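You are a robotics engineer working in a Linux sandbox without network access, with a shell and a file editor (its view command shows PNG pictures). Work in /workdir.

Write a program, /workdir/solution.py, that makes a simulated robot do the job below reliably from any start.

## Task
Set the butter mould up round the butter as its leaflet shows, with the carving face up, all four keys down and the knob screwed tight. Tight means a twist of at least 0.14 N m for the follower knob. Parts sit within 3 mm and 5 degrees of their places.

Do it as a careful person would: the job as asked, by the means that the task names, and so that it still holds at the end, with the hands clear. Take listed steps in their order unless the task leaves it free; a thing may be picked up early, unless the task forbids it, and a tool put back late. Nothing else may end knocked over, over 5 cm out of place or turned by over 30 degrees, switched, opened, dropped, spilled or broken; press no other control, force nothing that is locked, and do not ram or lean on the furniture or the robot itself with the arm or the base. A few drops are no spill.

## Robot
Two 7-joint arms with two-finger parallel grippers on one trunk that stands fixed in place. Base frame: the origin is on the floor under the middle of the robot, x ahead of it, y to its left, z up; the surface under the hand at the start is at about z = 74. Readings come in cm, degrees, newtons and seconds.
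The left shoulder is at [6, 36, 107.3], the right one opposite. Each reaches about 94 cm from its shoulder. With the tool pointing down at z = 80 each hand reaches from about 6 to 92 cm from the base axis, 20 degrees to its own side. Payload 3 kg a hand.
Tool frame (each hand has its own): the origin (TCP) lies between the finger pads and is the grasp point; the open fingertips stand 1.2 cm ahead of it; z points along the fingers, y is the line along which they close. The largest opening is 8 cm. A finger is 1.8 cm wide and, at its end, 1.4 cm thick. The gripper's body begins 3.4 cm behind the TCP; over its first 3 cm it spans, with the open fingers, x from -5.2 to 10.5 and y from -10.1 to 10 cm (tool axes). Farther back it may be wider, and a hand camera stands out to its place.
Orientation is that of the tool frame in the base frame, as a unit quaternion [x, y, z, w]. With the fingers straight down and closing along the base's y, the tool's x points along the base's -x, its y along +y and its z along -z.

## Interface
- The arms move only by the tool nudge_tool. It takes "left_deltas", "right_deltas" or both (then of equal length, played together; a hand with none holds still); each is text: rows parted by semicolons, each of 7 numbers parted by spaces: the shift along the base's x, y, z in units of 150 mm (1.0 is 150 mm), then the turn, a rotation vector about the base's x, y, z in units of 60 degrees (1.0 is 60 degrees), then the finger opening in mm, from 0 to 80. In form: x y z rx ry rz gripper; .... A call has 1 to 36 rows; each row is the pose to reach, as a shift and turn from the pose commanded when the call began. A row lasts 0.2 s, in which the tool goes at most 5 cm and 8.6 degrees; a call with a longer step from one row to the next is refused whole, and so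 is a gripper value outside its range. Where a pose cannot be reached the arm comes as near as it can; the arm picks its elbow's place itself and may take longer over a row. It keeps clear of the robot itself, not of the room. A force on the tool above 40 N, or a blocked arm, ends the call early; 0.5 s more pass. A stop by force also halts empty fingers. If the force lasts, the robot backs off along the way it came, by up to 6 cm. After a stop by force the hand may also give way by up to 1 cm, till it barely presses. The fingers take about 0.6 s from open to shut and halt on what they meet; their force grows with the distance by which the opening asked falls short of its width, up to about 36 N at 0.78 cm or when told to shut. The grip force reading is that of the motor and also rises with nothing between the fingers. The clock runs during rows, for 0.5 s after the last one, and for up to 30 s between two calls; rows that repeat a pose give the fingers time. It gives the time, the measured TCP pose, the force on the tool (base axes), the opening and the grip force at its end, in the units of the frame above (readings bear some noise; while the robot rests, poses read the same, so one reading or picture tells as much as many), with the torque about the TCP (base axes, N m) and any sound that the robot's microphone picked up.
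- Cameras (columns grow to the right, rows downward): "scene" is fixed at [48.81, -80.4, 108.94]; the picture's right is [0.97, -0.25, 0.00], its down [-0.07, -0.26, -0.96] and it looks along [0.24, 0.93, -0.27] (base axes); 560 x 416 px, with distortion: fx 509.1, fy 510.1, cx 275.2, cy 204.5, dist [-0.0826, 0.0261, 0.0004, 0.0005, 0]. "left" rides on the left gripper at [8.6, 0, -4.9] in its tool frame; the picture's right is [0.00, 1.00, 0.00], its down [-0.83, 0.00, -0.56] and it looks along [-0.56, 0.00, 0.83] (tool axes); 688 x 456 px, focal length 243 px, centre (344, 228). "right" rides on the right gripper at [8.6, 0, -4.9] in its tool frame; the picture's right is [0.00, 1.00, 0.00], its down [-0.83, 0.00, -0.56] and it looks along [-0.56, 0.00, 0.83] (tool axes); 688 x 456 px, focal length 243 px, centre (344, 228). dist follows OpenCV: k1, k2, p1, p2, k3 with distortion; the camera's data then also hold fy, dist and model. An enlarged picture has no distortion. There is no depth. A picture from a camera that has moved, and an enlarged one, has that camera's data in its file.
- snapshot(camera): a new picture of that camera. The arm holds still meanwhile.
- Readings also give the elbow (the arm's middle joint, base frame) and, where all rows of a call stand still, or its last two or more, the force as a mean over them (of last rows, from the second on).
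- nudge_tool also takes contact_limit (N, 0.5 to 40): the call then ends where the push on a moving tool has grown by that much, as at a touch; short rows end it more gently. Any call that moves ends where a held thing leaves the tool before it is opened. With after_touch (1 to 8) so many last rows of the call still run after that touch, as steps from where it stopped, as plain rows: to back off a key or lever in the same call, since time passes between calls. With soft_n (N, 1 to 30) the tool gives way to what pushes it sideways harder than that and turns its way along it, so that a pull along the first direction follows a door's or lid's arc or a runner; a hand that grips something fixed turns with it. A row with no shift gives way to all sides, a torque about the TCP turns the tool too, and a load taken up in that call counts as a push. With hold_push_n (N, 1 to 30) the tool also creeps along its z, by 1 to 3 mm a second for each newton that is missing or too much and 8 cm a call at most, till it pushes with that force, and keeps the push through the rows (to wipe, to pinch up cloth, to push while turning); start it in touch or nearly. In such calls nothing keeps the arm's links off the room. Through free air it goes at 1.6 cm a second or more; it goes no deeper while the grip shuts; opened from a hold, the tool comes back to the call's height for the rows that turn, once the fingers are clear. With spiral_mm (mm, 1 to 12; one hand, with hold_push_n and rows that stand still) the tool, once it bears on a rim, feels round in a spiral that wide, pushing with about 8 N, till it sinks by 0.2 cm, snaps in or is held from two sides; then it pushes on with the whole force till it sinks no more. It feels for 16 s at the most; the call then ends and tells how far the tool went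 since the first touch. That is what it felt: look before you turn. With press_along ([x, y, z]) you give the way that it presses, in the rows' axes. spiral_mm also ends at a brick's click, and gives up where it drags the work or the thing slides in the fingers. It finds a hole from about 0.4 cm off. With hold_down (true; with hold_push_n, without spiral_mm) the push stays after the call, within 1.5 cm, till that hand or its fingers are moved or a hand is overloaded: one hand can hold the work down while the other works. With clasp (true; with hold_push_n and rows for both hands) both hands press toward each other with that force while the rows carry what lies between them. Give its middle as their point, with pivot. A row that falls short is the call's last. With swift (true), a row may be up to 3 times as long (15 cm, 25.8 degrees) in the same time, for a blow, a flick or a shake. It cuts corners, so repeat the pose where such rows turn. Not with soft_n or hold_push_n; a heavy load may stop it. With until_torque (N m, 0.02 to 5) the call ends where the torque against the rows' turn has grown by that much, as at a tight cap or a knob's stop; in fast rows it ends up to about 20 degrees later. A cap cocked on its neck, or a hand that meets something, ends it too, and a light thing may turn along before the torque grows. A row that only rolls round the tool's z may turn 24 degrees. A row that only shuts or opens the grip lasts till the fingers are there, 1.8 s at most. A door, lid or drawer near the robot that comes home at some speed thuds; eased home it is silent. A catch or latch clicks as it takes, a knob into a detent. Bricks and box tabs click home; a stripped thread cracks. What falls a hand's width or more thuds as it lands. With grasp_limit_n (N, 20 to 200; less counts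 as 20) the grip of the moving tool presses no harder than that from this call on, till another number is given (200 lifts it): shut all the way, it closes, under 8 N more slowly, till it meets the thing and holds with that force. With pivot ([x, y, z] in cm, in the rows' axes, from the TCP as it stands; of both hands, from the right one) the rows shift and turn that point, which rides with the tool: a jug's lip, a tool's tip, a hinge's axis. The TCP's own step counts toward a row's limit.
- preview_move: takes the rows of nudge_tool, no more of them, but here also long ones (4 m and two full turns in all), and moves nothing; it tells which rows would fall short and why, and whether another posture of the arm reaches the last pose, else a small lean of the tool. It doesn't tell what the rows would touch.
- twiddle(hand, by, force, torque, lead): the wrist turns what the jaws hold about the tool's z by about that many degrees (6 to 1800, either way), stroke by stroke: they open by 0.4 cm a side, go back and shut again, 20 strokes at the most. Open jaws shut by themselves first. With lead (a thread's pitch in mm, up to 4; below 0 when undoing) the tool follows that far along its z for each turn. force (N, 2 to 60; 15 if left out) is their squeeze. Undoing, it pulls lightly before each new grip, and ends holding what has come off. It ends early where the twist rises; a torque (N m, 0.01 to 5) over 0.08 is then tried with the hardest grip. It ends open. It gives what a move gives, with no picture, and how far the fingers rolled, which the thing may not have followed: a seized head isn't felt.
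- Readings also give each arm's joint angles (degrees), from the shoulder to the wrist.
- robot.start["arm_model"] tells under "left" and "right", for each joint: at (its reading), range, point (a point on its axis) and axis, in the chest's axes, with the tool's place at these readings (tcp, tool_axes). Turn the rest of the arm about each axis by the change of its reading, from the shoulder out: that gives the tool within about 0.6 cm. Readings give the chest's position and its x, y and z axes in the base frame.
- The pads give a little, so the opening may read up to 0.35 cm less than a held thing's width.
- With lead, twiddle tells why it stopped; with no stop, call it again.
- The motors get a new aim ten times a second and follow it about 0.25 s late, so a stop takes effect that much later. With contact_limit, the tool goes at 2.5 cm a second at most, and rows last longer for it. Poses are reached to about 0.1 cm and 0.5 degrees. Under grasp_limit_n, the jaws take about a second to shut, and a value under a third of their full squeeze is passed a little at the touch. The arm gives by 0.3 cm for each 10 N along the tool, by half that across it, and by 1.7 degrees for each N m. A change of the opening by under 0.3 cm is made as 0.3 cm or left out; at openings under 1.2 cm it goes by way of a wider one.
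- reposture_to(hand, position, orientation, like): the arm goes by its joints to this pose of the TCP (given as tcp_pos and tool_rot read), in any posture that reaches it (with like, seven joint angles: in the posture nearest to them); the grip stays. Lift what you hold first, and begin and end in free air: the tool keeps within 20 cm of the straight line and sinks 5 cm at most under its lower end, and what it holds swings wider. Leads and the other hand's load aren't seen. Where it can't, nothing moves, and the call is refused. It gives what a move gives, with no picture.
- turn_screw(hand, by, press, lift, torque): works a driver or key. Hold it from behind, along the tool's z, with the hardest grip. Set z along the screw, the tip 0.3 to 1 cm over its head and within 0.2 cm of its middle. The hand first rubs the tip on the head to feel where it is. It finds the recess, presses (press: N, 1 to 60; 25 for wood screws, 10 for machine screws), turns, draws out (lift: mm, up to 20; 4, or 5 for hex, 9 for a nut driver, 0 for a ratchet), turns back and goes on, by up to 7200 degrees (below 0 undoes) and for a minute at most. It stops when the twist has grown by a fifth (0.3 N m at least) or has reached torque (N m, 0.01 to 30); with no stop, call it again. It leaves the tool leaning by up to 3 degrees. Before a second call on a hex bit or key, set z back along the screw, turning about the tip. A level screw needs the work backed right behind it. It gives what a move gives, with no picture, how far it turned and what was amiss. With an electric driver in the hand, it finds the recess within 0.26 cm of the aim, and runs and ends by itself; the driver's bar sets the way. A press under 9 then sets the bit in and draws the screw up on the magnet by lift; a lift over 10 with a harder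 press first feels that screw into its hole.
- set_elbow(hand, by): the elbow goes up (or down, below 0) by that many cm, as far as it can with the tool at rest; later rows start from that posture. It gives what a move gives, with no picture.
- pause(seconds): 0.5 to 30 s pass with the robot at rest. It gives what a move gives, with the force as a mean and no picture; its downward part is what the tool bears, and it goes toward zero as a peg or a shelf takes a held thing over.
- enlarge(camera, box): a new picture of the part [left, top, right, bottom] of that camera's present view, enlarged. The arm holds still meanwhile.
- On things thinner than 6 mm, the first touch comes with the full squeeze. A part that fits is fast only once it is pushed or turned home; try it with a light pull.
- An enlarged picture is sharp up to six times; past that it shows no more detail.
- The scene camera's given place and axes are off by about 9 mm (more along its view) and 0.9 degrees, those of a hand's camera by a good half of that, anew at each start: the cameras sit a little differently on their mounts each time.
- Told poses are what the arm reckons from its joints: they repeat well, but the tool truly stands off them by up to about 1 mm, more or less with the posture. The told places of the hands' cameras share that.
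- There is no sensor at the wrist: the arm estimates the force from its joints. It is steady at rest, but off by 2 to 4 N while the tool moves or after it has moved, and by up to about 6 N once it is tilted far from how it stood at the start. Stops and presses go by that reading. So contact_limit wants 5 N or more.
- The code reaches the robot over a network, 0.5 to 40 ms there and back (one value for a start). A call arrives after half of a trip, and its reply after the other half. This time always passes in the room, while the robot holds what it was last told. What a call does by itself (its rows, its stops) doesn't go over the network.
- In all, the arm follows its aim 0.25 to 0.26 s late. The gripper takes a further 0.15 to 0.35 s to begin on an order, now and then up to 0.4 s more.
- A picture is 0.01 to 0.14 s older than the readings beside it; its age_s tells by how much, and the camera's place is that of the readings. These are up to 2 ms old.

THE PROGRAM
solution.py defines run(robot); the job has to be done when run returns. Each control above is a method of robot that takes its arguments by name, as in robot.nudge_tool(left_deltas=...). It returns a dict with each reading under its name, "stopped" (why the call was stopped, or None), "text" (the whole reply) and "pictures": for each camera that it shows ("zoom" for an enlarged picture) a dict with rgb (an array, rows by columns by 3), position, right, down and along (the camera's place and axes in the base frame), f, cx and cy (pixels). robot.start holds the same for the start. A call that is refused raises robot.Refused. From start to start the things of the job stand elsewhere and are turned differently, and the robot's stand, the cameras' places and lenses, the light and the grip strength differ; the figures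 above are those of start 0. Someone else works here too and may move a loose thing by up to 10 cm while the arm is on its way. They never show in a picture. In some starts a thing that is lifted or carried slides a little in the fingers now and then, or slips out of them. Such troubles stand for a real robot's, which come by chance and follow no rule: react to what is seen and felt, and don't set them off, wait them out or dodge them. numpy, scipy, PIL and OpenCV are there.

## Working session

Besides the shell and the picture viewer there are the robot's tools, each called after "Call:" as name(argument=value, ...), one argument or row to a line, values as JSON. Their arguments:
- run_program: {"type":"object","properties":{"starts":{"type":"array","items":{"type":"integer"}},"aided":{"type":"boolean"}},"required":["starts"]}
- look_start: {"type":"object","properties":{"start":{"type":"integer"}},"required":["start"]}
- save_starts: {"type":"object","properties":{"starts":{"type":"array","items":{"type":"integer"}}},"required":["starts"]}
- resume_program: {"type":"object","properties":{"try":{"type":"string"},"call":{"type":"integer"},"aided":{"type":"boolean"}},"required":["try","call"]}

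Start 0 reads:
t: 0.0
left_tcp_pos: [52.71, 21.83, 103.23]
left_tool_rot: [0.0, 1.0, 0.0, 0.0]
left_ft_force: [0.0, 0.0, 0.0]
left_wrist_torque: [0.0, 0.0, 0.0]
left_finger_gap: 7.99
left_grip_force: 0.0
left_joint angles: [10.0, -7.6, 6.7, 133.3, 1.1, 54.3, 16.1]
left_elbow: [9.73, 34.39, 139.69]
right_tcp_pos: [50.66, -17.51, 108.54]
right_tool_rot: [0.0, 1.0, 0.0, 0.0]
right_ft_force: [0.0, 0.0, 0.0]
right_wrist_torque: [0.0, 0.0, 0.0]
right_finger_gap: 7.99
right_grip_force: 0.1
right_joint angles: [16.3, -11.6, 5.8, 129.4, 1.4, 62.1, 21.4]
right_elbow: [7.41, -34.7, 139.9]
chest position: [0.01, 0.01, 107.3]
chest axes: [[1.0, -0.0002, 0.0], [0.0002, 1.0, 0.0], [0.0, 0.0, 1.0]]
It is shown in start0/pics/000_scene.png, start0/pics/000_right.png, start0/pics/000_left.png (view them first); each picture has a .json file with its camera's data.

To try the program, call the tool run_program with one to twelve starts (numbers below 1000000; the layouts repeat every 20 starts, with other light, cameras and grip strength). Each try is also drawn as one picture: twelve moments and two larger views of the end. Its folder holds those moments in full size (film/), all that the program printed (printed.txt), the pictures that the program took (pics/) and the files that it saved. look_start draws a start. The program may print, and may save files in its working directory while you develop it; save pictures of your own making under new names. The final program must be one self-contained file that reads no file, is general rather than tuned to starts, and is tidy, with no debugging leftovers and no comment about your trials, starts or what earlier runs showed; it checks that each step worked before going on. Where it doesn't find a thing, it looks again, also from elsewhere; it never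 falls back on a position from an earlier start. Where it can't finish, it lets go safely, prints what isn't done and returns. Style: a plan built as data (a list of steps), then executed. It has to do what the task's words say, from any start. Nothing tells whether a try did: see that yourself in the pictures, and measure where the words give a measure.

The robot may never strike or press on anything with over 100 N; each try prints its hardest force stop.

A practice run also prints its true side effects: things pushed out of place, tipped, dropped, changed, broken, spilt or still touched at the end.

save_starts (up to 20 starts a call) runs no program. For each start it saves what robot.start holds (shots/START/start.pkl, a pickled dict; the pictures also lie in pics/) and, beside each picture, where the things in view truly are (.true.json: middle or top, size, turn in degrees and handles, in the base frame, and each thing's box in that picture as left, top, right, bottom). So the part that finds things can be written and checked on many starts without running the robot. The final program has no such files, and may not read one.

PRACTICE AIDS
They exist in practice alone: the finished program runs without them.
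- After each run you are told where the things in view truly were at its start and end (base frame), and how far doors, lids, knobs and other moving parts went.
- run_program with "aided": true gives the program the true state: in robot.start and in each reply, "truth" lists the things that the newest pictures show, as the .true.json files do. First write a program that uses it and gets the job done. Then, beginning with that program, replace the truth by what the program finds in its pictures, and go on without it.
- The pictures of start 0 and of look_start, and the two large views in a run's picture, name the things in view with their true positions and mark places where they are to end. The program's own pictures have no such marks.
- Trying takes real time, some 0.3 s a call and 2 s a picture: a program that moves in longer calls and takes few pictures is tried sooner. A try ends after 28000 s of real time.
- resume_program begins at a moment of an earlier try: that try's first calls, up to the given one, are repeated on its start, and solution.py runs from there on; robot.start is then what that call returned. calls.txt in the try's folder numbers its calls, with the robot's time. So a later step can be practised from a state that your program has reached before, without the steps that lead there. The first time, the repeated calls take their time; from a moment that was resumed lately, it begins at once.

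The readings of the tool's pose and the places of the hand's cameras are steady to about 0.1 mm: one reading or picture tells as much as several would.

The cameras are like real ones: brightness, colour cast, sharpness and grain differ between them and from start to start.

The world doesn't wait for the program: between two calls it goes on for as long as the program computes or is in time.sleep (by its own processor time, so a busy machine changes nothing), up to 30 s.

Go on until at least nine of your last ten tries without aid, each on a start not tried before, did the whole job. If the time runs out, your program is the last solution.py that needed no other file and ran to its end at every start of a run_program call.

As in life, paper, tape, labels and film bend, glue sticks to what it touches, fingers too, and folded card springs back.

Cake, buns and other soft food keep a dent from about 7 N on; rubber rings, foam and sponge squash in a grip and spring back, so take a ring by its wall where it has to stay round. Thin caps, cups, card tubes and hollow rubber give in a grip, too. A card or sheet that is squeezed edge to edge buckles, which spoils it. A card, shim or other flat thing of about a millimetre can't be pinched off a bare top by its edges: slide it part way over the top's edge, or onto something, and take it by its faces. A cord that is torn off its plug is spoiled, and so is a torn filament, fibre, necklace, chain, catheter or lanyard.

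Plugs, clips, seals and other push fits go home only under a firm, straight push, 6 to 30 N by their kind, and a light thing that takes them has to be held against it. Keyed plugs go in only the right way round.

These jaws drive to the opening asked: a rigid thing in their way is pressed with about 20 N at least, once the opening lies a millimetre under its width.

```bash
cd /workdir; ls -laR . | head -50; cat start0/pics/*.json; nproc; free -g; python3 -V
```

```text
.:
total 16
drwxr-xr-x  4 agent agent 4096 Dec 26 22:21 .
drwxr-xr-x 22 root  root  4096 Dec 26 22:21 ..
drwxr-xr-x  2 agent agent 4096 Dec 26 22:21 pics
drwxr-xr-x  3 agent agent 4096 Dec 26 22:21 start0

./pics:
total 8
drwxr-xr-x 2 agent agent 4096 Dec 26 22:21 .
drwxr-xr-x 4 agent agent 4096 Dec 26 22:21 ..

./start0:
total 12
drwxr-xr-x 3 agent agent 4096 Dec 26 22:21 .
drwxr-xr-x 4 agent agent 4096 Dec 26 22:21 ..
drwxr-xr-x 2 agent agent 4096 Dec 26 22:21 pics

./start0/pics:
total 1188
drwxr-xr-x 2 agent agent   4096 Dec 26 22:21 .
drwxr-xr-x 3 agent agent   4096 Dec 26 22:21 ..
-rw-r--r-- 1 agent agent    191 Jan  1  1970 000_left.json
-rw-r--r-- 1 agent agent 408385 Jan  1  1970 000_left.png
-rw-r--r-- 1 agent agent    195 Jan  1  1970 000_right.json
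-rw-r--r-- 1 agent agent 438573 Jan  1  1970 000_right.png
-rw-r--r-- 1 agent agent    274 Jan  1  1970 000_scene.json
-rw-r--r-- 1 agent agent 344034 Jan  1  1970 000_scene.png
{"position": [44.09, 21.88, 108.12], "right": [-0.0015, 1.0, 0.0014], "down": [0.827, 0.0005, 0.5622], "along": [0.5622, 0.0021, -0.827], "f": 243.1, "cx": 344.0, "cy": 228.0, "age_s": 0.038}{"position": [41.99, -17.55, 113.46], "right": [-0.0004, 1.0, 0.0016], "down": [0.8266, -0.0006, 0.5629], "along": [0.5629, 0.0016, -0.8266], "f": 243.1, "cx": 344.0, "cy": 228.0, "age_s": 0.027}{"position": [48.81, -80.4, 108.94], "right": [0.9685, -0.2492, 0.0], "down": [-0.0667, -0.2591, -0.9636], "along": [0.2401, 0.9332, -0.2675], "f": 509.1, "cx": 275.2, "cy": 204.5, "fy": 510.1, "dist": [-0.0826, 0.0261, 0.0004, 0.0005, 0], "model": "radial", "age_s": 0.062}2
               total        used        free      shared  buff/cache   available
Mem:               3           0           3           0           0           3
Swap:              0           0           0
Python 3.13.15
```

View /workdir/start0/pics/000_scene.png

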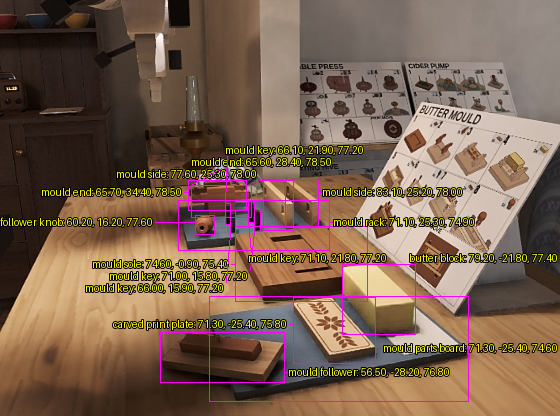

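View /workdir/start0/pics/000_right.png

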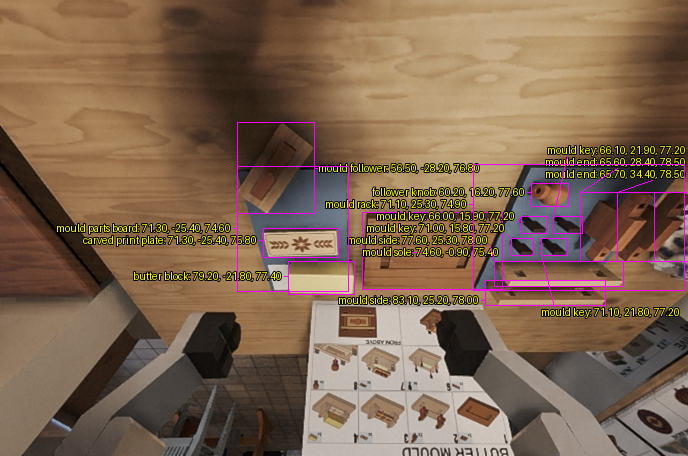

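View /workdir/start0/pics/000_left.png

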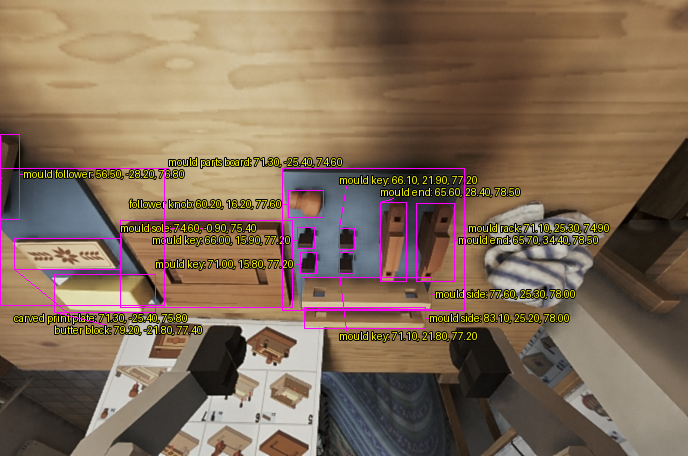

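Call:
save_starts(
  starts=[0,1,2,3,4,5,6,7,8,9,10,11,12,13,14,15,16,17,18,19],
)

```text
shots/0: start.pkl, pics/000_scene.true.json, pics/000_right.true.json, pics/000_left.true.json
shots/1: start.pkl, pics/000_scene.true.json, pics/000_right.true.json, pics/000_left.true.json
shots/2: start.pkl, pics/000_scene.true.json, pics/000_right.true.json, pics/000_left.true.json
shots/3: start.pkl, pics/000_scene.true.json, pics/000_right.true.json, pics/000_left.true.json
shots/4: start.pkl, pics/000_scene.true.json, pics/000_right.true.json, pics/000_left.true.json
shots/5: start.pkl, pics/000_scene.true.json, pics/000_right.true.json, pics/000_left.true.json
shots/6: start.pkl, pics/000_scene.true.json, pics/000_right.true.json, pics/000_left.true.json
shots/7: start.pkl, pics/000_scene.true.json, pics/000_right.true.json, pics/000_left.true.json
shots/8: start.pkl, pics/000_scene.true.json, pics/000_right.true.json, pics/000_left.true.json
shots/9: start.pkl, pics/000_scene.true.json, pics/000_right.true.json, pics/000_left.true.json
shots/10: start.pkl, pics/000_scene.true.json, pics/000_right.true.json, pics/000_left.true.json
shots/11: start.pkl, pics/000_scene.true.json, pics/000_right.true.json, pics/000_left.true.json
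shots/12: start.pkl, pics/000_scene.true.json, pics/000_right.true.json, pics/000_left.true.json
shots/13: start.pkl, pics/000_scene.true.json, pics/000_right.true.json, pics/000_left.true.json
shots/14: start.pkl, pics/000_scene.true.json, pics/000_right.true.json, pics/000_left.true.json
shots/15: start.pkl, pics/000_scene.true.json, pics/000_right.true.json, pics/000_left.true.json
shots/16: start.pkl, pics/000_scene.true.json, pics/000_right.true.json, pics/000_left.true.json
shots/17: start.pkl, pics/000_scene.true.json, pics/000_right.true.json, pics/000_left.true.json
shots/18: start.pkl, pics/000_scene.true.json, pics/000_right.true.json, pics/000_left.true.json
shots/19: start.pkl, pics/000_scene.true.json, pics/000_right.true.json, pics/000_left.true.json
```

Call:
look_start(
  start=1,
)

```text
t: 0.0
left_tcp_pos: [53.87, 31.05, 103.52]
left_tool_rot: [0.0, 1.0, 0.0, 0.0]
left_ft_force: [0.0, 0.0, 0.0]
left_wrist_torque: [0.0, 0.0, 0.0]
left_finger_gap: 8.01
left_grip_force: 0.1
left_joint angles: [1.9, -8.9, 3.9, 134.4, 0.7, 54.5, 5.3]
left_elbow: [9.2, 35.3, 139.79]
right_tcp_pos: [54.84, -20.12, 105.6]
right_tool_rot: [0.0, 1.0, 0.0, 0.0]
right_ft_force: [0.0, 0.0, 0.0]
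right_wrist_torque: [0.0, 0.0, 0.0]
right_finger_gap: 8.01
right_grip_force: 0.0
right_joint angles: [12.8, -4.8, 5.1, 126.5, 0.5, 58.3, 17.7]
right_elbow: [11.19, -34.1, 139.5]
chest position: [0.01, 0.0, 107.3]
chest axes: [[1.0, -0.0002, 0.0], [0.0002, 1.0, 0.0], [0.0, 0.0, 1.0]]
pictures: runs/002_start1/pics/000_scene.png, runs/002_start1/pics/000_right.png, runs/002_start1/pics/000_left.png
```

```bash
cd /workdir; cat shots/0/pics/000_right.true.json; echo; ls shots/0/pics; python3 -c "
import pickle
d=pickle.load(open('shots/0/start.pkl','rb'))
for k,v in d.items():
    if k=='pictures':
        for c,p in v.items(): print(c,{a:(b.shape if a=='rgb' else b) for a,b in p.items()})
    else: print(k,repr(v))
"; pip list 2>/dev/null
```

```text
{"time_s": 0.0, "things": [{"name": "mould sole", "centre": [74.6, -0.9, 75.4], "size": [24.0, 18.4, 2.8], "yaw": -90.0, "tilt": 0, "foot_top_z": [74.0, 76.8], "box": [362, 212, 502, 289]}, {"name": "mould end", "centre": [65.7, 34.4, 78.5], "size": [1.8, 13.2, 7.4], "yaw": -91.0, "tilt": 0, "foot_top_z": [74.8, 82.2], "box": [617, 192, 688, 261]}, {"name": "mould side", "centre": [77.6, 25.3, 78.0], "size": [21.6, 1.4, 6.4], "yaw": -91.0, "tilt": 0, "foot_top_z": [74.8, 81.2], "box": [494, 261, 623, 286]}, {"name": "mould end", "centre": [65.6, 28.4, 78.5], "size": [1.8, 13.2, 7.4], "yaw": -91.0, "tilt": 0, "foot_top_z": [74.8, 82.2], "box": [580, 192, 654, 261]}, {"name": "mould side", "centre": [83.1, 25.2, 78.0], "size": [21.6, 1.4, 6.4], "yaw": -91.0, "tilt": 0, "foot_top_z": [74.8, 81.2], "box": [485, 280, 605, 305]}, {"name": "mould key", "centre": [71.1, 21.8, 77.2], "size": [2.2, 0.8, 5.6], "yaw": -91.0, "tilt": 0, "foot_top_z": [74.4, 80.0], "box": [541, 238, 567, 255]}, {"name": "mould key", "centre": [71.0, 15.8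, 77.2], "size": [2.2, 0.8, 5.6], "yaw": -91.0, "tilt": 0, "foot_top_z": [74.4, 80.0], "box": [511, 238, 533, 255]}, {"name": "mould key", "centre": [66.1, 21.9, 77.2], "size": [2.2, 0.8, 5.6], "yaw": -91.0, "tilt": 0, "foot_top_z": [74.4, 80.0], "box": [553, 216, 582, 233]}, {"name": "mould key", "centre": [66.0, 15.9, 77.2], "size": [2.2, 0.8, 5.6], "yaw": -91.0, "tilt": 0, "foot_top_z": [74.4, 80.0], "box": [521, 216, 547, 233]}, {"name": "carved print plate", "centre": [71.3, -25.4, 75.8], "size": [13.8, 5.8, 1.2], "yaw": -89.0, "tilt": 0, "foot_top_z": [75.2, 76.4], "box": [263, 228, 338, 257]}, {"name": "butter block", "centre": [79.2, -21.8, 77.4], "size": [13.0, 5.4, 4.2], "yaw": -93.0, "tilt": 0, "foot_top_z": [75.3, 79.5], "box": [288, 261, 354, 294]}, {"name": "mould follower", "centre": [56.5, -28.2, 76.8], "size": [13.7, 5.8, 3.3], "yaw": -39.0, "tilt": 10, "foot_top_z": [74.0, 79.6], "box": [237, 122, 314, 213]}, {"name": "follower knob", "centre": [60.2, 16.2, 77.6], "size": [3.6, 3.6, 4.4], "yaw": 74.0, "tilt": 95, "foot_top_z": [75.6, 79.6], "box": [531, 183, 568, 206]}, {"name": "mould rack", "centre": [71.1, 25.3, 74.9], "size": [25.0, 29.0, 1.8], "yaw": -91.0, "tilt": 0, "foot_top_z": [74.0, 75.8], "box": [473, 164, 684, 290]}, {"name": "mould parts board", "centre": [71.3, -25.4, 74.6], "size": [18.0, 29.0, 1.3], "yaw": -89.0, "tilt": 0, "foot_top_z": [74.0, 75.3], "box": [237, 166, 348, 291]}]}
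000_left.json
000_left.png
000_left.true.json
000_right.json
000_right.png
000_right.true.json
000_scene.json
000_scene.png
000_scene.true.json
stopped None
text 't: 0.0\nleft_tcp_pos: [52.71, 21.83, 103.23]\nleft_tool_rot: [0.0, 1.0, 0.0, 0.0]\nleft_ft_force: [0.0, 0.0, 0.0]\nleft_wrist_torque: [0.0, 0.0, 0.0]\nleft_finger_gap: 7.99\nleft_grip_force: 0.0\nleft_joint angles: [10.0, -7.6, 6.7, 133.3, 1.1, 54.3, 16.1]\nleft_elbow: [9.73, 34.39, 139.69]\nright_tcp_pos: [50.66, -17.51, 108.54]\nright_tool_rot: [0.0, 1.0, 0.0, 0.0]\nright_ft_force: [0.0, 0.0, 0.0]\nright_wrist_torque: [0.0, 0.0, 0.0]\nright_finger_gap: 7.99\nright_grip_force: 0.1\nright_joint angles: [16.3, -11.6, 5.8, 129.4, 1.4, 62.1, 21.4]\nright_elbow: [7.41, -34.7, 139.9]\nchest position: [0.01, 0.01, 107.3]\nchest axes: [[1.0, -0.0002, 0.0], [0.0002, 1.0, 0.0], [0.0, 0.0, 1.0]]'
t 0.0
left_tcp_pos [52.71, 21.83, 103.23]
left_tool_rot [0.0, 1.0, 0.0, 0.0]
left_ft_force [0.0, 0.0, 0.0]
left_wrist_torque [0.0, 0.0, 0.0]
left_finger_gap 7.99
left_grip_force 0.0
left_joint angles [10.0, -7.6, 6.7, 133.3, 1.1, 54.3, 16.1]
left_elbow [9.73, 34.39, 139.69]
right_tcp_pos [50.66, -17.51, 108.54]
right_tool_rot [0.0, 1.0, 0.0, 0.0]
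right_ft_force [0.0, 0.0, 0.0]
right_wrist_torque [0.0, 0.0, 0.0]
right_finger_gap 7.99
right_grip_force 0.1
right_joint angles [16.3, -11.6, 5.8, 129.4, 1.4, 62.1, 21.4]
right_elbow [7.41, -34.7, 139.9]
chest position [0.01, 0.01, 107.3]
chest axes [[1.0, -0.0002, 0.0], [0.0002, 1.0, 0.0], [0.0, 0.0, 1.0]]
scene {'position': array([ 48.81, -80.4 , 108.94]), 'right': array([ 0.9685, -0.2492,  0.    ]), 'down': array([-0.0667, -0.2591, -0.9636]), 'along': array([ 0.2401,  0.9332, -0.2675]), 'f': 509.1, 'cx': 275.2, 'cy': 204.5, 'fy': 510.1, 'dist': array([-0.0826,  0.0261,  0.0004,  0.0005,  0.    ]), 'model': 'radial', 'age_s': 0.062, 'rgb': (416, 560, 3)}
right {'position': array([ 41.99, -17.55, 113.46]), 'right': array([-4.0e-04,  1.0e+00,  1.6e-03]), 'down': array([ 8.266e-01, -6.000e-04,  5.629e-01]), 'along': array([ 0.5629,  0.0016, -0.8266]), 'f': 243.1, 'cx': 344.0, 'cy': 228.0, 'age_s': 0.027, 'rgb': (456, 688, 3)}
left {'position': array([ 44.09,  21.88, 108.12]), 'right': array([-0.0015,  1.    ,  0.0014]), 'down': array([8.270e-01, 5.000e-04, 5.622e-01]), 'along': array([ 0.5622,  0.0021, -0.827 ]), 'f': 243.1, 'cx': 344.0, 'cy': 228.0, 'age_s': 0.038, 'rgb': (456, 688, 3)}
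arm_model {'left': {'at': [10.03, -7.57, 6.69, 133.3, 1.12, 54.26, 16.06], 'range': [[-164.0, 164.0], [-99.0, 99.0], [-164.0, 164.0], [6.0, 174.0], [-164.0, 164.0], [-33.0, 179.0], [-209.0, 119.0]], 'point': [[6.0, 36.0, 0.0], [6.0, 36.0, 0.0], [1.9, 36.73, 31.32], [9.73, 34.36, 32.4], [44.27, 24.28, 16.64], [44.27, 24.28, 16.64], [52.72, 21.85, 5.94]], 'axis': [[0.0, 0.0, -1.0], [0.1742, 0.9847, 0.0], [0.1297, -0.0229, -0.9913], [0.2867, 0.9579, 0.0153], [-0.7797, 0.224, 0.5847], [0.2757, 0.9612, -0.0006], [0.0008, 0.0004, 1.0]], 'slides': [False, False, False, False, False, False, False], 'tcp': [52.71, 21.85, -4.06], 'tool_axes': [[-1.0, -0.001, 0.0008], [-0.001, 1.0, -0.0004], [-0.0008, -0.0004, -1.0]]}, 'right': {'at': [16.34, -11.61, 5.84, 129.41, 1.36, 62.14, 21.45], 'range': [[-164.0, 164.0], [-99.0, 99.0], [-164.0, 164.0], [6.0, 174.0], [-164.0, 164.0], [-33.0, 179.0], [-209.0, 119.0]], 'point': [[6.0, -36.0, 0.0], [6.0, -36.0, 0.0], [-0.1, -37.79, 30.95], [7.37, -34.72, 32.61], [42.49, -20.72, 21.96], [42.49, -20.72, 21.96], [50.69, -17.5, 11.26]], 'axis': [[0.0, 0.0, 1.0], [-0.2813, 0.9596, 0.0], [-0.1932, -0.0566, 0.9795], [-0.3755, 0.9266, -0.0205], [0.823, 0.3232, -0.4671], [-0.3654, 0.9309, 0.0004], [0.0001, 0.0005, -1.0]], 'slides': [False, False, False, False, False, False, False], 'tcp': [50.69, -17.5, 1.26], 'tool_axes': [[-1.0, 0.0003, -0.0001], [0.0003, 1.0, 0.0005], [0.0001, 0.0005, -1.0]]}}
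```

View /workdir/runs/002_start1/pics/000_scene.png

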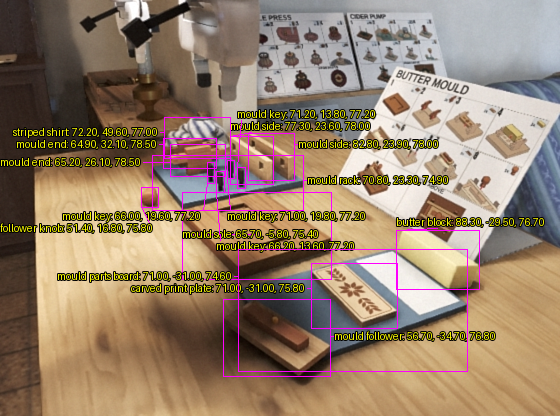

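```bash
cd /workdir; cat > tab.py <<'E'
import json,pickle
T={}
for s in range(20):
    th=[]
    for c in ['scene','left','right']:
        for t in json.load(open(f'shots/{s}/pics/000_{c}.true.json'))['things']:
            if not any(u['name']==t['name'] and u['centre']==t['centre'] for u in th): th.append(t)
    T[s]=th
names=sorted({t['name'] for s in T for t in T[s]})
for n in names:
    print('==',n)
    for s in T:
        for t in T[s]:
            if t['name']==n and (n not in('mould key','mould end','mould side') or s<3): print(s,t['centre'],t['size'],t['yaw'],t['tilt'],t['foot_top_z'],{k:v for k,v in t.items() if k not in('name','centre','size','yaw','tilt','foot_top_z','box')} or '')
for s in range(20):
    d=pickle.load(open(f'shots/{s}/start.pkl','rb'))
    print(s,d['left_tcp_pos'],d['right_tcp_pos'],d['chest position'],d['pictures']['scene']['position'],d['pictures']['left']['f'],d['pictures']['right']['f'])
pickle.dump(T,open('truths.pkl','wb'))
E
python3 tab.py
```

```text
== butter block
0 [79.2, -21.8, 77.4] [13.0, 5.4, 4.2] -93.0 0 [75.3, 79.5] 
1 [88.3, -29.5, 76.7] [13.0, 5.4, 4.2] -90.0 14 [74.0, 79.3] 
2 [87.9, -25.2, 76.8] [13.0, 5.4, 4.2] 91.0 16 [74.0, 79.5] 
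3 [78.3, -40.2, 77.4] [13.0, 5.4, 4.2] -90.0 0 [75.3, 79.5] 
4 [78.1, -30.5, 77.4] [13.0, 5.4, 4.2] 77.0 0 [75.3, 79.5] 
5 [83.2, -34.7, 77.4] [13.0, 5.4, 4.2] -81.0 0 [75.3, 79.5] 
6 [82.7, -27.4, 76.7] [13.0, 5.4, 4.2] 88.0 14 [74.0, 79.4] 
7 [86.8, -34.4, 77.4] [13.0, 5.4, 4.2] 119.0 0 [75.3, 79.5] 
8 [78.8, -28.6, 77.4] [13.0, 5.4, 4.2] 94.0 0 [75.3, 79.5] 
9 [87.7, -20.0, 77.4] [13.0, 5.4, 4.2] -8.0 0 [75.3, 79.5] 
10 [85.8, -17.8, 77.4] [13.0, 5.4, 4.2] -179.0 0 [75.3, 79.5] 
11 [88.5, -35.9, 77.4] [13.0, 5.4, 4.2] 45.0 0 [75.3, 79.5] 
12 [87.7, -33.0, 77.4] [13.0, 5.4, 4.2] -74.0 0 [75.3, 79.5] 
13 [81.4, -23.0, 77.2] [13.0, 5.4, 4.2] 160.0 9 [74.0, 80.4] 
14 [90.4, -32.4, 77.4] [13.0, 5.4, 4.2] -41.0 0 [75.3, 79.5] 
15 [82.1, -37.4, 76.8] [13.0, 5.4, 4.2] 37.0 18 [74.0, 79.6] 
16 [84.0, -40.4, 77.3] [13.0, 5.4, 4.2] -92.0 10 [74.0, 80.5] 
17 [66.2, -29.6, 77.4] [13.0, 5.4, 4.2] -156.0 0 [75.2, 79.5] 
18 [75.7, -32.8, 77.4] [13.0, 5.4, 4.2] 97.0 0 [75.3, 79.5] 
19 [76.9, -21.0, 77.4] [13.0, 5.4, 4.2] 87.0 0 [75.3, 79.5] 
== carved print plate
0 [71.3, -25.4, 75.8] [13.8, 5.8, 1.2] -89.0 0 [75.2, 76.4] 
1 [71.0, -31.0, 75.8] [13.8, 5.8, 1.2] -90.0 0 [75.2, 76.4] 
2 [69.1, -35.7, 75.8] [13.8, 5.8, 1.2] -27.0 0 [75.2, 76.4] 
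3 [66.0, -32.1, 75.8] [13.8, 5.8, 1.2] -91.0 0 [75.2, 76.4] 
4 [67.7, -22.3, 75.8] [13.8, 5.8, 1.2] 93.0 0 [75.2, 76.4] 
5 [73.4, -36.3, 75.8] [13.8, 5.8, 1.2] -81.0 0 [75.2, 76.4] 
6 [65.7, -20.9, 75.8] [13.8, 5.8, 1.2] -93.0 0 [75.2, 76.4] 
7 [75.0, -33.8, 75.8] [13.8, 5.8, 1.2] -83.0 0 [75.2, 76.4] 
8 [67.7, -35.9, 75.8] [13.8, 5.8, 1.2] 80.0 0 [75.2, 76.4] 
9 [76.9, -34.5, 75.8] [13.8, 5.8, 1.2] -102.0 0 [75.2, 76.4] 
10 [67.7, -21.7, 75.8] [13.8, 5.8, 1.2] 98.0 0 [75.2, 76.4] 
11 [76.0, -36.0, 75.8] [13.8, 5.8, 1.2] -90.0 0 [75.2, 76.4] 
12 [75.7, -31.5, 75.8] [13.8, 5.8, 1.2] 113.0 0 [75.2, 76.4] 
13 [67.3, -26.5, 75.8] [13.8, 5.8, 1.2] 92.0 0 [75.2, 76.4] 
14 [78.3, -30.5, 75.8] [13.8, 5.8, 1.2] -84.0 0 [75.2, 76.4] 
15 [66.2, -26.8, 75.8] [13.8, 5.8, 1.2] -93.0 0 [75.2, 76.4] 
16 [69.4, -28.2, 75.8] [13.8, 5.8, 1.2] 82.0 0 [75.2, 76.4] 
17 [64.2, -45.9, 75.7] [13.8, 5.8, 1.2] 118.0 8 [74.0, 77.4] 
18 [66.9, -25.2, 75.8] [13.8, 5.8, 1.2] -91.0 0 [75.2, 76.4] 
19 [68.7, -27.5, 75.8] [13.8, 5.8, 1.2] 80.0 0 [75.2, 76.4] 
== follower knob
0 [60.2, 16.2, 77.6] [3.6, 3.6, 4.4] 74.0 95 [75.6, 79.6] 
1 [51.4, 16.8, 75.8] [3.6, 3.6, 4.4] 152.0 95 [73.3, 78.4] 
2 [59.7, 19.0, 77.6] [3.6, 3.6, 4.4] -74.0 95 [75.6, 79.6] 
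3 [44.9, 16.3, 75.7] [3.6, 3.6, 4.4] 127.0 75 [72.8, 78.5] 
4 [49.5, 34.3, 75.7] [3.6, 3.6, 4.4] -153.0 77 [73.4, 77.9] 
5 [52.0, 16.8, 75.7] [3.6, 3.6, 4.4] -127.0 75 [72.8, 78.5] 
6 [46.6, 30.7, 75.7] [3.6, 3.6, 4.4] -29.0 77 [73.4, 77.9] 
7 [62.9, 17.1, 77.6] [3.6, 3.6, 4.4] 86.0 95 [75.6, 79.6] 
8 [45.8, 24.6, 75.6] [3.6, 3.6, 4.4] -160.0 76 [72.8, 78.5] 
9 [64.7, 25.3, 77.6] [3.6, 3.6, 4.4] -79.0 95 [75.6, 79.6] 
10 [60.1, 32.3, 77.6] [3.6, 3.6, 4.4] -148.0 95 [75.6, 79.6] 
11 [58.4, 10.4, 75.7] [3.6, 3.6, 4.4] 152.0 77 [73.4, 77.9] 
12 [54.2, 23.1, 75.7] [3.6, 3.6, 4.4] -40.0 75 [72.8, 78.5] 
13 [44.8, 22.4, 75.7] [3.6, 3.6, 4.4] -156.0 75 [72.8, 78.5] 
14 [59.1, 20.8, 76.2] [3.6, 3.6, 4.4] -134.0 180 [74.0, 78.4] 
15 [47.0, 25.5, 75.7] [3.6, 3.6, 4.4] 79.0 75 [72.8, 78.5] 
16 [61.3, 15.5, 78.0] [3.6, 3.6, 4.4] -92.0 0 [75.8, 80.2] 
17 [53.8, 16.3, 77.6] [3.6, 3.6, 4.4] -89.0 95 [75.6, 79.6] 
18 [55.1, 24.1, 77.6] [3.6, 3.6, 4.4] -173.0 95 [75.6, 79.6] 
19 [47.5, 22.7, 75.7] [3.6, 3.6, 4.4] 131.0 75 [72.8, 78.5] 
== mould end
0 [65.7, 34.4, 78.5] [1.8, 13.2, 7.4] -91.0 0 [74.8, 82.2] 
0 [65.6, 28.4, 78.5] [1.8, 13.2, 7.4] -91.0 0 [74.8, 82.2] 
1 [64.9, 32.1, 78.5] [1.8, 13.2, 7.4] -87.0 0 [74.8, 82.2] 
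1 [65.2, 26.1, 78.5] [1.8, 13.2, 7.4] -87.0 0 [74.8, 82.2] 
2 [66.6, 37.2, 78.5] [1.8, 13.2, 7.4] -92.0 0 [74.8, 82.2] 
2 [66.4, 31.2, 78.5] [1.8, 13.2, 7.4] -92.0 0 [74.8, 82.2] 
== mould follower
0 [56.5, -28.2, 76.8] [13.7, 5.8, 3.3] -39.0 10 [74.0, 79.6] 
1 [56.7, -34.7, 76.8] [13.7, 5.8, 3.3] 110.0 0 [75.2, 78.5] 
2 [52.5, -29.9, 76.4] [13.7, 5.8, 3.3] -11.0 6 [74.0, 78.8] 
3 [47.5, -34.8, 76.4] [13.7, 5.8, 3.3] 168.0 6 [74.0, 78.9] 
4 [54.5, -31.3, 76.8] [13.7, 5.8, 3.3] -122.0 0 [75.2, 78.5] 
5 [54.1, -31.1, 76.4] [13.7, 5.8, 3.3] 34.0 6 [74.0, 78.9] 
6 [47.9, -19.3, 76.4] [13.7, 5.8, 3.3] -60.0 8 [74.0, 78.9] 
7 [58.8, -30.3, 76.5] [13.7, 5.8, 3.3] 41.0 7 [74.0, 79.1] 
8 [52.2, -30.2, 76.8] [13.7, 5.8, 3.3] -115.0 12 [74.0, 79.6] 
9 [59.1, -24.9, 76.5] [13.7, 5.8, 3.3] 54.0 8 [74.0, 79.1] 
10 [54.5, -13.5, 76.4] [13.7, 5.8, 3.3] -60.0 8 [74.0, 78.9] 
11 [57.6, -41.0, 76.4] [13.7, 5.8, 3.3] 55.0 7 [74.0, 78.8] 
12 [59.1, -23.0, 76.4] [13.7, 5.8, 3.3] -103.0 11 [74.0, 78.9] 
13 [52.7, -17.6, 76.8] [13.7, 5.8, 3.3] -41.0 0 [75.2, 78.5] 
14 [65.2, -26.1, 76.8] [13.7, 5.8, 3.3] -10.0 0 [75.2, 78.5] 
15 [50.9, -26.4, 76.7] [13.7, 5.8, 3.3] -115.0 12 [74.0, 79.5] 
16 [55.0, -33.5, 76.6] [13.7, 5.8, 3.3] 71.0 12 [74.0, 79.2] 
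17 [51.0, -32.8, 76.8] [13.7, 5.8, 3.3] -113.0 13 [74.0, 79.6] 
18 [48.3, -23.5, 76.4] [13.7, 5.8, 3.3] -166.0 6 [74.0, 78.9] 
19 [54.8, -19.5, 76.8] [13.7, 5.8, 3.3] -94.0 0 [75.2, 78.5] 
== mould key
0 [71.1, 21.8, 77.2] [2.2, 0.8, 5.6] -91.0 0 [74.4, 80.0] 
0 [71.0, 15.8, 77.2] [2.2, 0.8, 5.6] -91.0 0 [74.4, 80.0] 
0 [66.1, 21.9, 77.2] [2.2, 0.8, 5.6] -91.0 0 [74.4, 80.0] 
0 [66.0, 15.9, 77.2] [2.2, 0.8, 5.6] -91.0 0 [74.4, 80.0] 
1 [71.0, 19.8, 77.2] [2.2, 0.8, 5.6] -87.0 0 [74.4, 80.0] 
1 [71.2, 13.8, 77.2] [2.2, 0.8, 5.6] -87.0 0 [74.4, 80.0] 
1 [66.0, 19.6, 77.2] [2.2, 0.8, 5.6] -87.0 0 [74.4, 80.0] 
1 [66.2, 13.6, 77.2] [2.2, 0.8, 5.6] -87.0 0 [74.4, 80.0] 
2 [71.6, 24.5, 77.2] [2.2, 0.8, 5.6] -92.0 0 [74.4, 80.0] 
2 [71.5, 18.5, 77.2] [2.2, 0.8, 5.6] -92.0 0 [74.4, 80.0] 
2 [66.6, 24.7, 77.2] [2.2, 0.8, 5.6] -92.0 0 [74.4, 80.0] 
2 [66.5, 18.7, 77.2] [2.2, 0.8, 5.6] -92.0 0 [74.4, 80.0] 
== mould leaflet
16 [101.2, -9.2, 87.3] [42.0, 19.3, 26.5] -84.0 0 [74.0, 100.5] 
19 [95.8, 0.5, 87.3] [42.0, 19.3, 26.5] -91.0 0 [74.0, 100.5] 
== mould parts board
0 [71.3, -25.4, 74.6] [18.0, 29.0, 1.3] -89.0 0 [74.0, 75.3] 
1 [71.0, -31.0, 74.6] [18.0, 29.0, 1.3] -90.0 0 [74.0, 75.3] 
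2 [71.4, -27.5, 74.6] [18.0, 29.0, 1.3] -88.0 0 [74.0, 75.3] 
3 [66.0, -32.1, 74.6] [18.0, 29.0, 1.3] -91.0 0 [74.0, 75.3] 
4 [66.4, -25.5, 74.6] [18.0, 29.0, 1.3] -88.0 0 [74.0, 75.3] 
5 [73.4, -36.3, 74.6] [18.0, 29.0, 1.3] -81.0 0 [74.0, 75.3] 
6 [65.7, -20.9, 74.6] [18.0, 29.0, 1.3] -93.0 0 [74.0, 75.3] 
7 [75.9, -31.1, 74.6] [18.0, 29.0, 1.3] -89.0 0 [74.0, 75.3] 
8 [67.1, -28.3, 74.6] [18.0, 29.0, 1.3] -85.0 0 [74.0, 75.3] 
9 [75.9, -26.6, 74.6] [18.0, 29.0, 1.3] -92.0 0 [74.0, 75.3] 
10 [72.1, -17.2, 74.6] [18.0, 29.0, 1.3] -88.0 0 [74.0, 75.3] 
12 [76.0, -26.0, 74.6] [18.0, 29.0, 1.3] -90.0 0 [74.0, 75.3] 
13 [66.0, -21.0, 74.6] [18.0, 29.0, 1.3] -90.0 0 [74.0, 75.3] 
14 [78.3, -30.5, 74.6] [18.0, 29.0, 1.3] -84.0 0 [74.0, 75.3] 
15 [66.2, -26.8, 74.6] [18.0, 29.0, 1.3] -93.0 0 [74.0, 75.3] 
16 [71.0, -31.0, 74.6] [18.0, 29.0, 1.3] -90.0 0 [74.0, 75.3] 
17 [66.0, -36.0, 74.6] [18.0, 29.0, 1.3] -90.0 0 [74.0, 75.3] 
18 [66.9, -25.2, 74.6] [18.0, 29.0, 1.3] -91.0 0 [74.0, 75.3] 
19 [67.8, -24.8, 74.6] [18.0, 29.0, 1.3] -92.0 0 [74.0, 75.3] 
== mould rack
0 [71.1, 25.3, 74.9] [25.0, 29.0, 1.8] -91.0 0 [74.0, 75.8] 
1 [70.8, 23.3, 74.9] [25.0, 29.0, 1.8] -87.0 0 [74.0, 75.8] 
2 [71.8, 28.0, 74.9] [25.0, 29.0, 1.8] -92.0 0 [74.0, 75.8] 
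3 [67.5, 24.4, 74.9] [25.0, 29.0, 1.8] -93.0 0 [74.0, 75.8] 
4 [66.8, 28.9, 74.9] [25.0, 29.0, 1.8] -99.0 0 [74.0, 75.8] 
5 [71.0, 22.0, 74.9] [25.0, 29.0, 1.8] -90.0 0 [74.0, 75.8] 
6 [66.3, 33.4, 74.9] [25.0, 29.0, 1.8] -87.0 0 [74.0, 75.8] 
7 [75.7, 21.7, 74.9] [25.0, 29.0, 1.8] -89.0 0 [74.0, 75.8] 
8 [65.7, 25.9, 74.9] [25.0, 29.0, 1.8] -92.0 0 [74.0, 75.8] 
10 [72.9, 39.3, 74.9] [25.0, 29.0, 1.8] -97.0 0 [74.0, 75.8] 
11 [77.1, 15.8, 74.9] [25.0, 29.0, 1.8] -99.0 0 [74.0, 75.8] 
13 [66.1, 34.1, 74.9] [25.0, 29.0, 1.8] -86.0 0 [74.0, 75.8] 
14 [76.8, 30.2, 74.9] [25.0, 29.0, 1.8] -89.0 0 [74.0, 75.8] 
15 [67.1, 26.5, 74.9] [25.0, 29.0, 1.8] -93.0 0 [74.0, 75.8] 
16 [72.5, 21.6, 74.9] [25.0, 29.0, 1.8] -92.0 0 [74.0, 75.8] 
17 [66.8, 19.2, 74.9] [25.0, 29.0, 1.8] -92.0 0 [74.0, 75.8] 
18 [67.2, 27.1, 74.9] [25.0, 29.0, 1.8] -91.0 0 [74.0, 75.8] 
19 [67.9, 26.7, 74.9] [25.0, 29.0, 1.8] -93.0 0 [74.0, 75.8] 
== mould side
0 [77.6, 25.3, 78.0] [21.6, 1.4, 6.4] -91.0 0 [74.8, 81.2] 
0 [83.1, 25.2, 78.0] [21.6, 1.4, 6.4] -91.0 0 [74.8, 81.2] 
1 [77.3, 23.6, 78.0] [21.6, 1.4, 6.4] -87.0 0 [74.8, 81.2] 
1 [82.8, 23.9, 78.0] [21.6, 1.4, 6.4] -87.0 0 [74.8, 81.2] 
2 [78.3, 27.8, 78.0] [21.6, 1.4, 6.4] -92.0 0 [74.8, 81.2] 
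2 [83.8, 27.6, 78.0] [21.6, 1.4, 6.4] -92.0 0 [74.8, 81.2] 
== mould sole
0 [74.6, -0.9, 75.4] [24.0, 18.4, 2.8] -90.0 0 [74.0, 76.8] 
1 [65.7, -5.8, 75.4] [24.0, 18.4, 2.8] 96.0 0 [74.0, 76.8] 
2 [74.1, -0.3, 75.4] [24.0, 18.4, 2.8] -100.0 0 [74.0, 76.8] 
3 [64.2, -6.3, 75.4] [24.0, 18.4, 2.8] 147.0 0 [74.0, 76.8] 
4 [69.1, -0.3, 75.4] [24.0, 18.4, 2.8] -86.0 0 [74.0, 76.8] 
5 [72.1, -8.1, 75.4] [24.0, 18.4, 2.8] -88.0 0 [74.0, 76.8] 
6 [70.0, 4.6, 75.4] [24.0, 18.4, 2.8] -85.0 0 [74.0, 76.8] 
7 [79.4, -5.7, 75.4] [24.0, 18.4, 2.8] -13.0 0 [74.0, 76.8] 
8 [67.6, -1.6, 75.4] [24.0, 18.4, 2.8] -87.0 0 [74.0, 76.8] 
9 [76.8, -2.7, 75.4] [24.0, 18.4, 2.8] -91.0 0 [74.0, 76.8] 
10 [76.6, 10.1, 75.4] [24.0, 18.4, 2.8] -99.0 0 [74.0, 76.8] 
11 [75.0, -15.6, 75.4] [24.0, 18.4, 2.8] -2.0 0 [74.0, 76.8] 
12 [72.9, 0.5, 75.4] [24.0, 18.4, 2.8] 8.0 0 [74.0, 76.8] 
13 [63.1, 7.3, 75.4] [24.0, 18.4, 2.8] -3.0 0 [74.0, 76.8] 
14 [77.1, -4.4, 75.4] [24.0, 18.4, 2.8] -88.0 0 [74.0, 76.8] 
15 [72.1, -2.3, 75.4] [24.0, 18.4, 2.8] -4.0 0 [74.0, 76.8] 
16 [72.2, -6.3, 75.4] [24.0, 18.4, 2.8] -82.0 0 [74.0, 76.8] 
17 [67.5, -9.6, 75.4] [24.0, 18.4, 2.8] -95.0 0 [74.0, 76.8] 
18 [67.7, 0.5, 75.4] [24.0, 18.4, 2.8] -169.0 0 [74.0, 76.8] 
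19 [66.1, 1.1, 75.4] [24.0, 18.4, 2.8] 176.0 0 [74.0, 76.8] 
== striped shirtTraceback (most recent call last):
  File "/workdir/tab.py", line 14, in <module>
    if t['name']==n and (n not in('mould key','mould end','mould side') or s<3): print(s,t['centre'],t['size'],t['yaw'],t['tilt'],t['foot_top_z'],{k:v for k,v in t.items() if k not in('name','centre','size','yaw','tilt','foot_top_z','box')} or '')
                                                                                                     ~^^^^^^^^
KeyError: 'size'
```

```bash
cd /workdir; sed -i "s/t\['size'\],t\['yaw'\],t\['tilt'\],t\['foot_top_z'\]/t.get('size'),t.get('yaw'),t.get('tilt'),t.get('foot_top_z')/" tab.py; python3 tab.py | sed -n '/striped shirt/,$p'; python3 tab.py | grep ==; python3 -c "
import numpy, scipy, cv2, PIL; print(numpy.__version__, scipy.__version__, cv2.__version__, PIL.__version__)"; python3 -c "import matplotlib; print(matplotlib.__version__)"; python3 -c "import numba"; which gcc g++ cc; python3 -c "import torch"; python3 -c "import sklearn"; python3 -c "import mujoco"
```

```text
== striped shirt
1 [72.2, 49.6, 77.0] None None None None {'corners': [[82.6, 56.7, 74.2], [67.3, 58.8, 74.1], [64.5, 39.8, 75.8], [74.3, 40.7, 81.4]], 'top_z': 84.0, 'own_corners': [[73.3, 46.4, 74.9], [74.0, 49.0, 74.1], [80.8, 55.4, 74.1], [62.2, 46.9, 74.2]], 'lies_open': 0.21, 'neck': [70.5, 53.9, 74.2]}
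3 [67.1, 49.6, 77.0] None None None None {'corners': [[77.6, 56.7, 74.2], [62.3, 58.9, 74.1], [59.5, 39.8, 75.8], [69.3, 40.7, 81.4]], 'top_z': 84.0, 'own_corners': [[68.3, 46.4, 74.9], [69.0, 49.0, 74.1], [75.8, 55.4, 74.1], [57.2, 46.9, 74.2]], 'lies_open': 0.21, 'neck': [65.5, 54.0, 74.2]}
4 [67.2, 54.6, 77.0] None None None None {'corners': [[77.6, 61.7, 74.2], [62.3, 63.9, 74.1], [59.5, 44.8, 75.8], [69.3, 45.7, 81.4]], 'top_z': 84.0, 'own_corners': [[68.3, 51.4, 74.9], [69.0, 54.0, 74.1], [75.8, 60.4, 74.1], [57.2, 51.9, 74.2]], 'lies_open': 0.21, 'neck': [65.5, 58.9, 74.2]}
5 [72.2, 49.6, 77.0] None None None None {'corners': [[82.6, 56.7, 74.2], [67.3, 58.8, 74.1], [64.5, 39.8, 75.8], [74.3, 40.7, 81.4]], 'top_z': 84.0, 'own_corners': [[73.3, 46.4, 74.9], [74.0, 49.0, 74.1], [80.8, 55.4, 74.1], [62.2, 46.9, 74.2]], 'lies_open': 0.21, 'neck': [70.5, 53.9, 74.2]}
6 [67.1, 59.6, 77.0] None None None None {'corners': [[77.6, 66.7, 74.2], [62.3, 68.9, 74.1], [59.5, 49.8, 75.8], [69.3, 50.7, 81.4]], 'top_z': 84.0, 'own_corners': [[68.3, 56.4, 74.9], [69.0, 59.0, 74.1], [75.8, 65.4, 74.1], [57.2, 56.9, 74.2]], 'lies_open': 0.21, 'neck': [65.5, 64.0, 74.2]}
7 [77.2, 49.6, 77.0] None None None None {'corners': [[87.6, 56.7, 74.2], [72.3, 58.8, 74.1], [69.5, 39.8, 75.8], [79.3, 40.7, 81.4]], 'top_z': 84.0, 'own_corners': [[78.3, 46.4, 74.9], [79.0, 49.0, 74.1], [85.8, 55.4, 74.1], [67.2, 46.8, 74.2]], 'lies_open': 0.21, 'neck': [75.5, 53.9, 74.2]}
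8 [67.2, 54.6, 77.0] None None None None {'corners': [[77.6, 61.7, 74.2], [62.3, 63.9, 74.1], [59.5, 44.8, 75.8], [69.3, 45.7, 81.4]], 'top_z': 84.0, 'own_corners': [[68.3, 51.4, 74.9], [69.0, 54.0, 74.1], [75.8, 60.4, 74.1], [57.2, 51.9, 74.2]], 'lies_open': 0.21, 'neck': [65.5, 58.9, 74.2]}
10 [72.2, 64.6, 77.0] None None None None {'corners': [[82.6, 71.7, 74.2], [67.3, 73.8, 74.1], [64.5, 54.8, 75.8], [74.3, 55.7, 81.4]], 'top_z': 84.0, 'own_corners': [[73.3, 61.4, 74.9], [74.0, 64.0, 74.1], [80.8, 70.4, 74.1], [62.2, 61.9, 74.2]], 'lies_open': 0.21, 'neck': [70.5, 68.9, 74.2]}
11 [77.2, 44.6, 77.0] None None None None {'corners': [[87.6, 51.7, 74.2], [72.3, 53.8, 74.1], [69.5, 34.8, 75.8], [79.3, 35.7, 81.4]], 'top_z': 84.0, 'own_corners': [[78.3, 41.4, 74.9], [79.0, 44.0, 74.1], [85.8, 50.4, 74.1], [67.2, 41.8, 74.2]], 'lies_open': 0.21, 'neck': [75.5, 48.9, 74.2]}
13 [67.1, 59.6, 77.0] None None None None {'corners': [[77.6, 66.7, 74.2], [62.3, 68.9, 74.1], [59.5, 49.8, 75.8], [69.3, 50.7, 81.4]], 'top_z': 84.0, 'own_corners': [[68.3, 56.4, 74.9], [69.0, 59.0, 74.1], [75.8, 65.4, 74.1], [57.2, 56.9, 74.2]], 'lies_open': 0.21, 'neck': [65.5, 64.0, 74.2]}
14 [77.2, 54.6, 77.0] None None None None {'corners': [[87.6, 61.7, 74.2], [72.3, 63.8, 74.1], [69.5, 44.8, 75.8], [79.3, 45.7, 81.4]], 'top_z': 84.0, 'own_corners': [[78.3, 51.4, 74.9], [79.0, 54.0, 74.1], [85.8, 60.4, 74.1], [67.2, 51.8, 74.2]], 'lies_open': 0.21, 'neck': [75.5, 58.9, 74.2]}
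17 [67.2, 44.6, 77.0] None None None None {'corners': [[77.6, 51.7, 74.2], [62.3, 53.9, 74.1], [59.5, 34.8, 75.8], [69.3, 35.7, 81.4]], 'top_z': 84.0, 'own_corners': [[68.3, 41.4, 74.9], [69.0, 44.0, 74.1], [75.8, 50.4, 74.1], [57.2, 41.9, 74.2]], 'lies_open': 0.21, 'neck': [65.5, 48.9, 74.2]}
18 [67.2, 54.6, 77.0] None None None None {'corners': [[77.6, 61.7, 74.2], [62.3, 63.9, 74.1], [59.5, 44.8, 75.8], [69.3, 45.7, 81.4]], 'top_z': 84.0, 'own_corners': [[68.3, 51.4, 74.9], [69.0, 54.0, 74.1], [75.8, 60.4, 74.1], [57.2, 51.9, 74.2]], 'lies_open': 0.21, 'neck': [65.5, 58.9, 74.2]}
0 [52.71, 21.83, 103.23] [50.66, -17.51, 108.54] [0.01, 0.01, 107.3] [ 48.81 -80.4  108.94] 243.1 243.1
1 [53.87, 31.05, 103.52] [54.84, -20.12, 105.6] [0.01, 0.0, 107.3] [ 35.47 -80.12 117.71] 243.1 243.1
2 [57.32, 26.34, 108.87] [60.21, -18.81, 99.18] [-0.01, -0.01, 107.31] [ 13.01 100.76 136.98] 243.1 243.1
3 [47.44, 26.63, 105.92] [51.24, -17.8, 108.16] [0.01, 0.01, 107.31] [ 35.92  77.65 120.03] 243.1 243.1
4 [57.17, 31.7, 104.92] [59.67, -11.2, 99.44] [-0.01, 0.01, 107.3] [ 12.69 -68.96 116.17] 243.1 243.1
5 [52.17, 23.44, 102.42] [52.07, -24.11, 108.69] [-0.01, -0.02, 107.3] [ 41.6  -88.32 108.32] 243.1 243.1
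6 [51.25, 33.56, 106.02] [64.06, -11.48, 106.63] [-0.02, 0.0, 107.3] [ 56.75  90.98 125.86] 243.1 243.1
7 [56.29, 23.98, 99.19] [56.01, -26.97, 101.03] [0.02, 0.01, 107.3] [ 16.24 -69.   114.48] 243.1 243.1
8 [43.56, 27.82, 101.98] [61.13, -19.46, 105.8] [-0.01, -0.01, 107.3] [  7.83 -65.4  125.26] 243.1 243.1
9 [34.46, 66.91, 99.09] [58.97, -23.41, 105.03] [-0.0, 0.01, 107.31] [ 25.99 -85.54 108.4 ] 243.1 243.1
10 [54.33, 34.61, 103.7] [48.37, -3.78, 103.85] [0.0, 0.01, 107.3] [ 21.01 -58.56 116.56] 243.1 243.1
11 [59.03, 18.76, 106.94] [46.13, -28.15, 109.24] [0.02, 0.0, 107.3] [ 18.83 -74.14 114.98] 243.1 243.1
12 [33.79, 67.47, 102.31] [64.48, -20.32, 99.95] [0.0, -0.01, 107.3] [ 23.58 -82.73 111.63] 243.1 243.1
13 [56.49, 39.27, 100.24] [66.84, -17.25, 106.29] [0.01, -0.01, 107.29] [ 17.93 -65.15 121.72] 243.1 243.1
14 [62.62, 25.23, 105.83] [58.59, -18.79, 104.78] [0.0, -0.02, 107.31] [ 50.32  85.91 122.43] 243.1 243.1
15 [48.35, 23.01, 104.12] [58.16, -14.02, 109.68] [0.02, -0.01, 107.3] [  9.46 -77.69 112.31] 243.1 243.1
16 [51.46, 24.68, 108.39] [63.35, -21.28, 103.02] [0.01, -0.0, 107.29] [ 23.77 -82.8  114.97] 243.1 243.1
17 [55.62, 23.67, 103.0] [50.95, -20.18, 107.64] [0.0, 0.01, 107.28] [   4.22 -117.55  122.55] 243.1 243.1
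18 [58.22, 34.71, 106.09] [56.54, -22.13, 102.54] [0.02, 0.01, 107.29] [  7.48 -68.5  108.82] 243.1 243.1
19 [57.78, 29.25, 107.84] [66.72, -16.99, 101.0] [-0.0, -0.0, 107.3] [  15.16 -101.69  133.22] 243.1 243.1
== butter block
== carved print plate
== follower knob
== mould end
== mould follower
== mould key
== mould leaflet
== mould parts board
== mould rack
== mould side
== mould sole
== striped shirt
2.3.5 1.16.1 4.12.0 12.3.0Traceback (most recent call last):
  File "<string>", line 1, in <module>
    import matplotlib; print(matplotlib.__version__)
    ^^^^^^^^^^^^^^^^^
ModuleNotFoundError: No module named 'matplotlib'
Traceback (most recent call last):
  File "<string>", line 1, in <module>
    import numba
ModuleNotFoundError: No module named 'numba'
which: no gcc in (/usr/local/sbin:/usr/local/bin:/usr/sbin:/usr/bin:/sbin:/bin)
which: no g++ in (/usr/local/sbin:/usr/local/bin:/usr/sbin:/usr/bin:/sbin:/bin)
which: no cc in (/usr/local/sbin:/usr/local/bin:/usr/sbin:/usr/bin:/sbin:/bin)
Traceback (most recent call last):
  File "<string>", line 1, in <module>
    import torch
ModuleNotFoundError: No module named 'torch'
Traceback (most recent call last):
  File "<string>", line 1, in <module>
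    import sklearn
ModuleNotFoundError: No module named 'sklearn'
```

```bash
cd /workdir; cat > mont.py <<'E'
import sys,cv2,numpy as np
def mont(files,out,cols=3,scale=1.0):
    ims=[cv2.imread(f) if isinstance(f,str) else f for f in files]
    h=max(i.shape[0] for i in ims); w=max(i.shape[1] for i in ims)
    rows=(len(ims)+cols-1)//cols
    M=np.zeros((rows*h,cols*w,3),np.uint8)
    for k,i in enumerate(ims):
        M[k//cols*h:k//cols*h+i.shape[0],k%cols*w:k%cols*w+i.shape[1]]=i
    if scale!=1: M=cv2.resize(M,None,fx=scale,fy=scale,interpolation=cv2.INTER_AREA if scale<1 else cv2.INTER_CUBIC)
    cv2.imwrite(out,M)
if __name__=='__main__':
    mont(sys.argv[4:],sys.argv[1],int(sys.argv[2]),float(sys.argv[3]))
E
mkdir -p v; python3 mont.py v/a.png 3 0.9 shots/9/pics/000_{scene,left,right}.png shots/12/pics/000_{scene,left,right}.png shots/13/pics/000_{scene,left,right}.png
cat > solution.py <<'E'
def run(robot):
    r = robot.enlarge(camera="scene", box=[370, 95, 560, 300])
    print(r["text"])
    print({k: v for k, v in r["pictures"]["zoom"].items() if k != "rgb"}, r["pictures"]["zoom"]["rgb"].shape)
    robot.enlarge(camera="right", box=[300, 300, 520, 456])
    robot.enlarge(camera="right", box=[300, 300, 410, 380])
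    robot.enlarge(camera="right", box=[300, 360, 410, 440])
    robot.enlarge(camera="right", box=[400, 360, 510, 440])
    robot.enlarge(camera="left", box=[270, 160, 480, 330])
    robot.enlarge(camera="scene", box=[170, 160, 340, 300])
    robot.enlarge(camera="scene", box=[150, 250, 450, 410])
E
```

```text
(no output)
```

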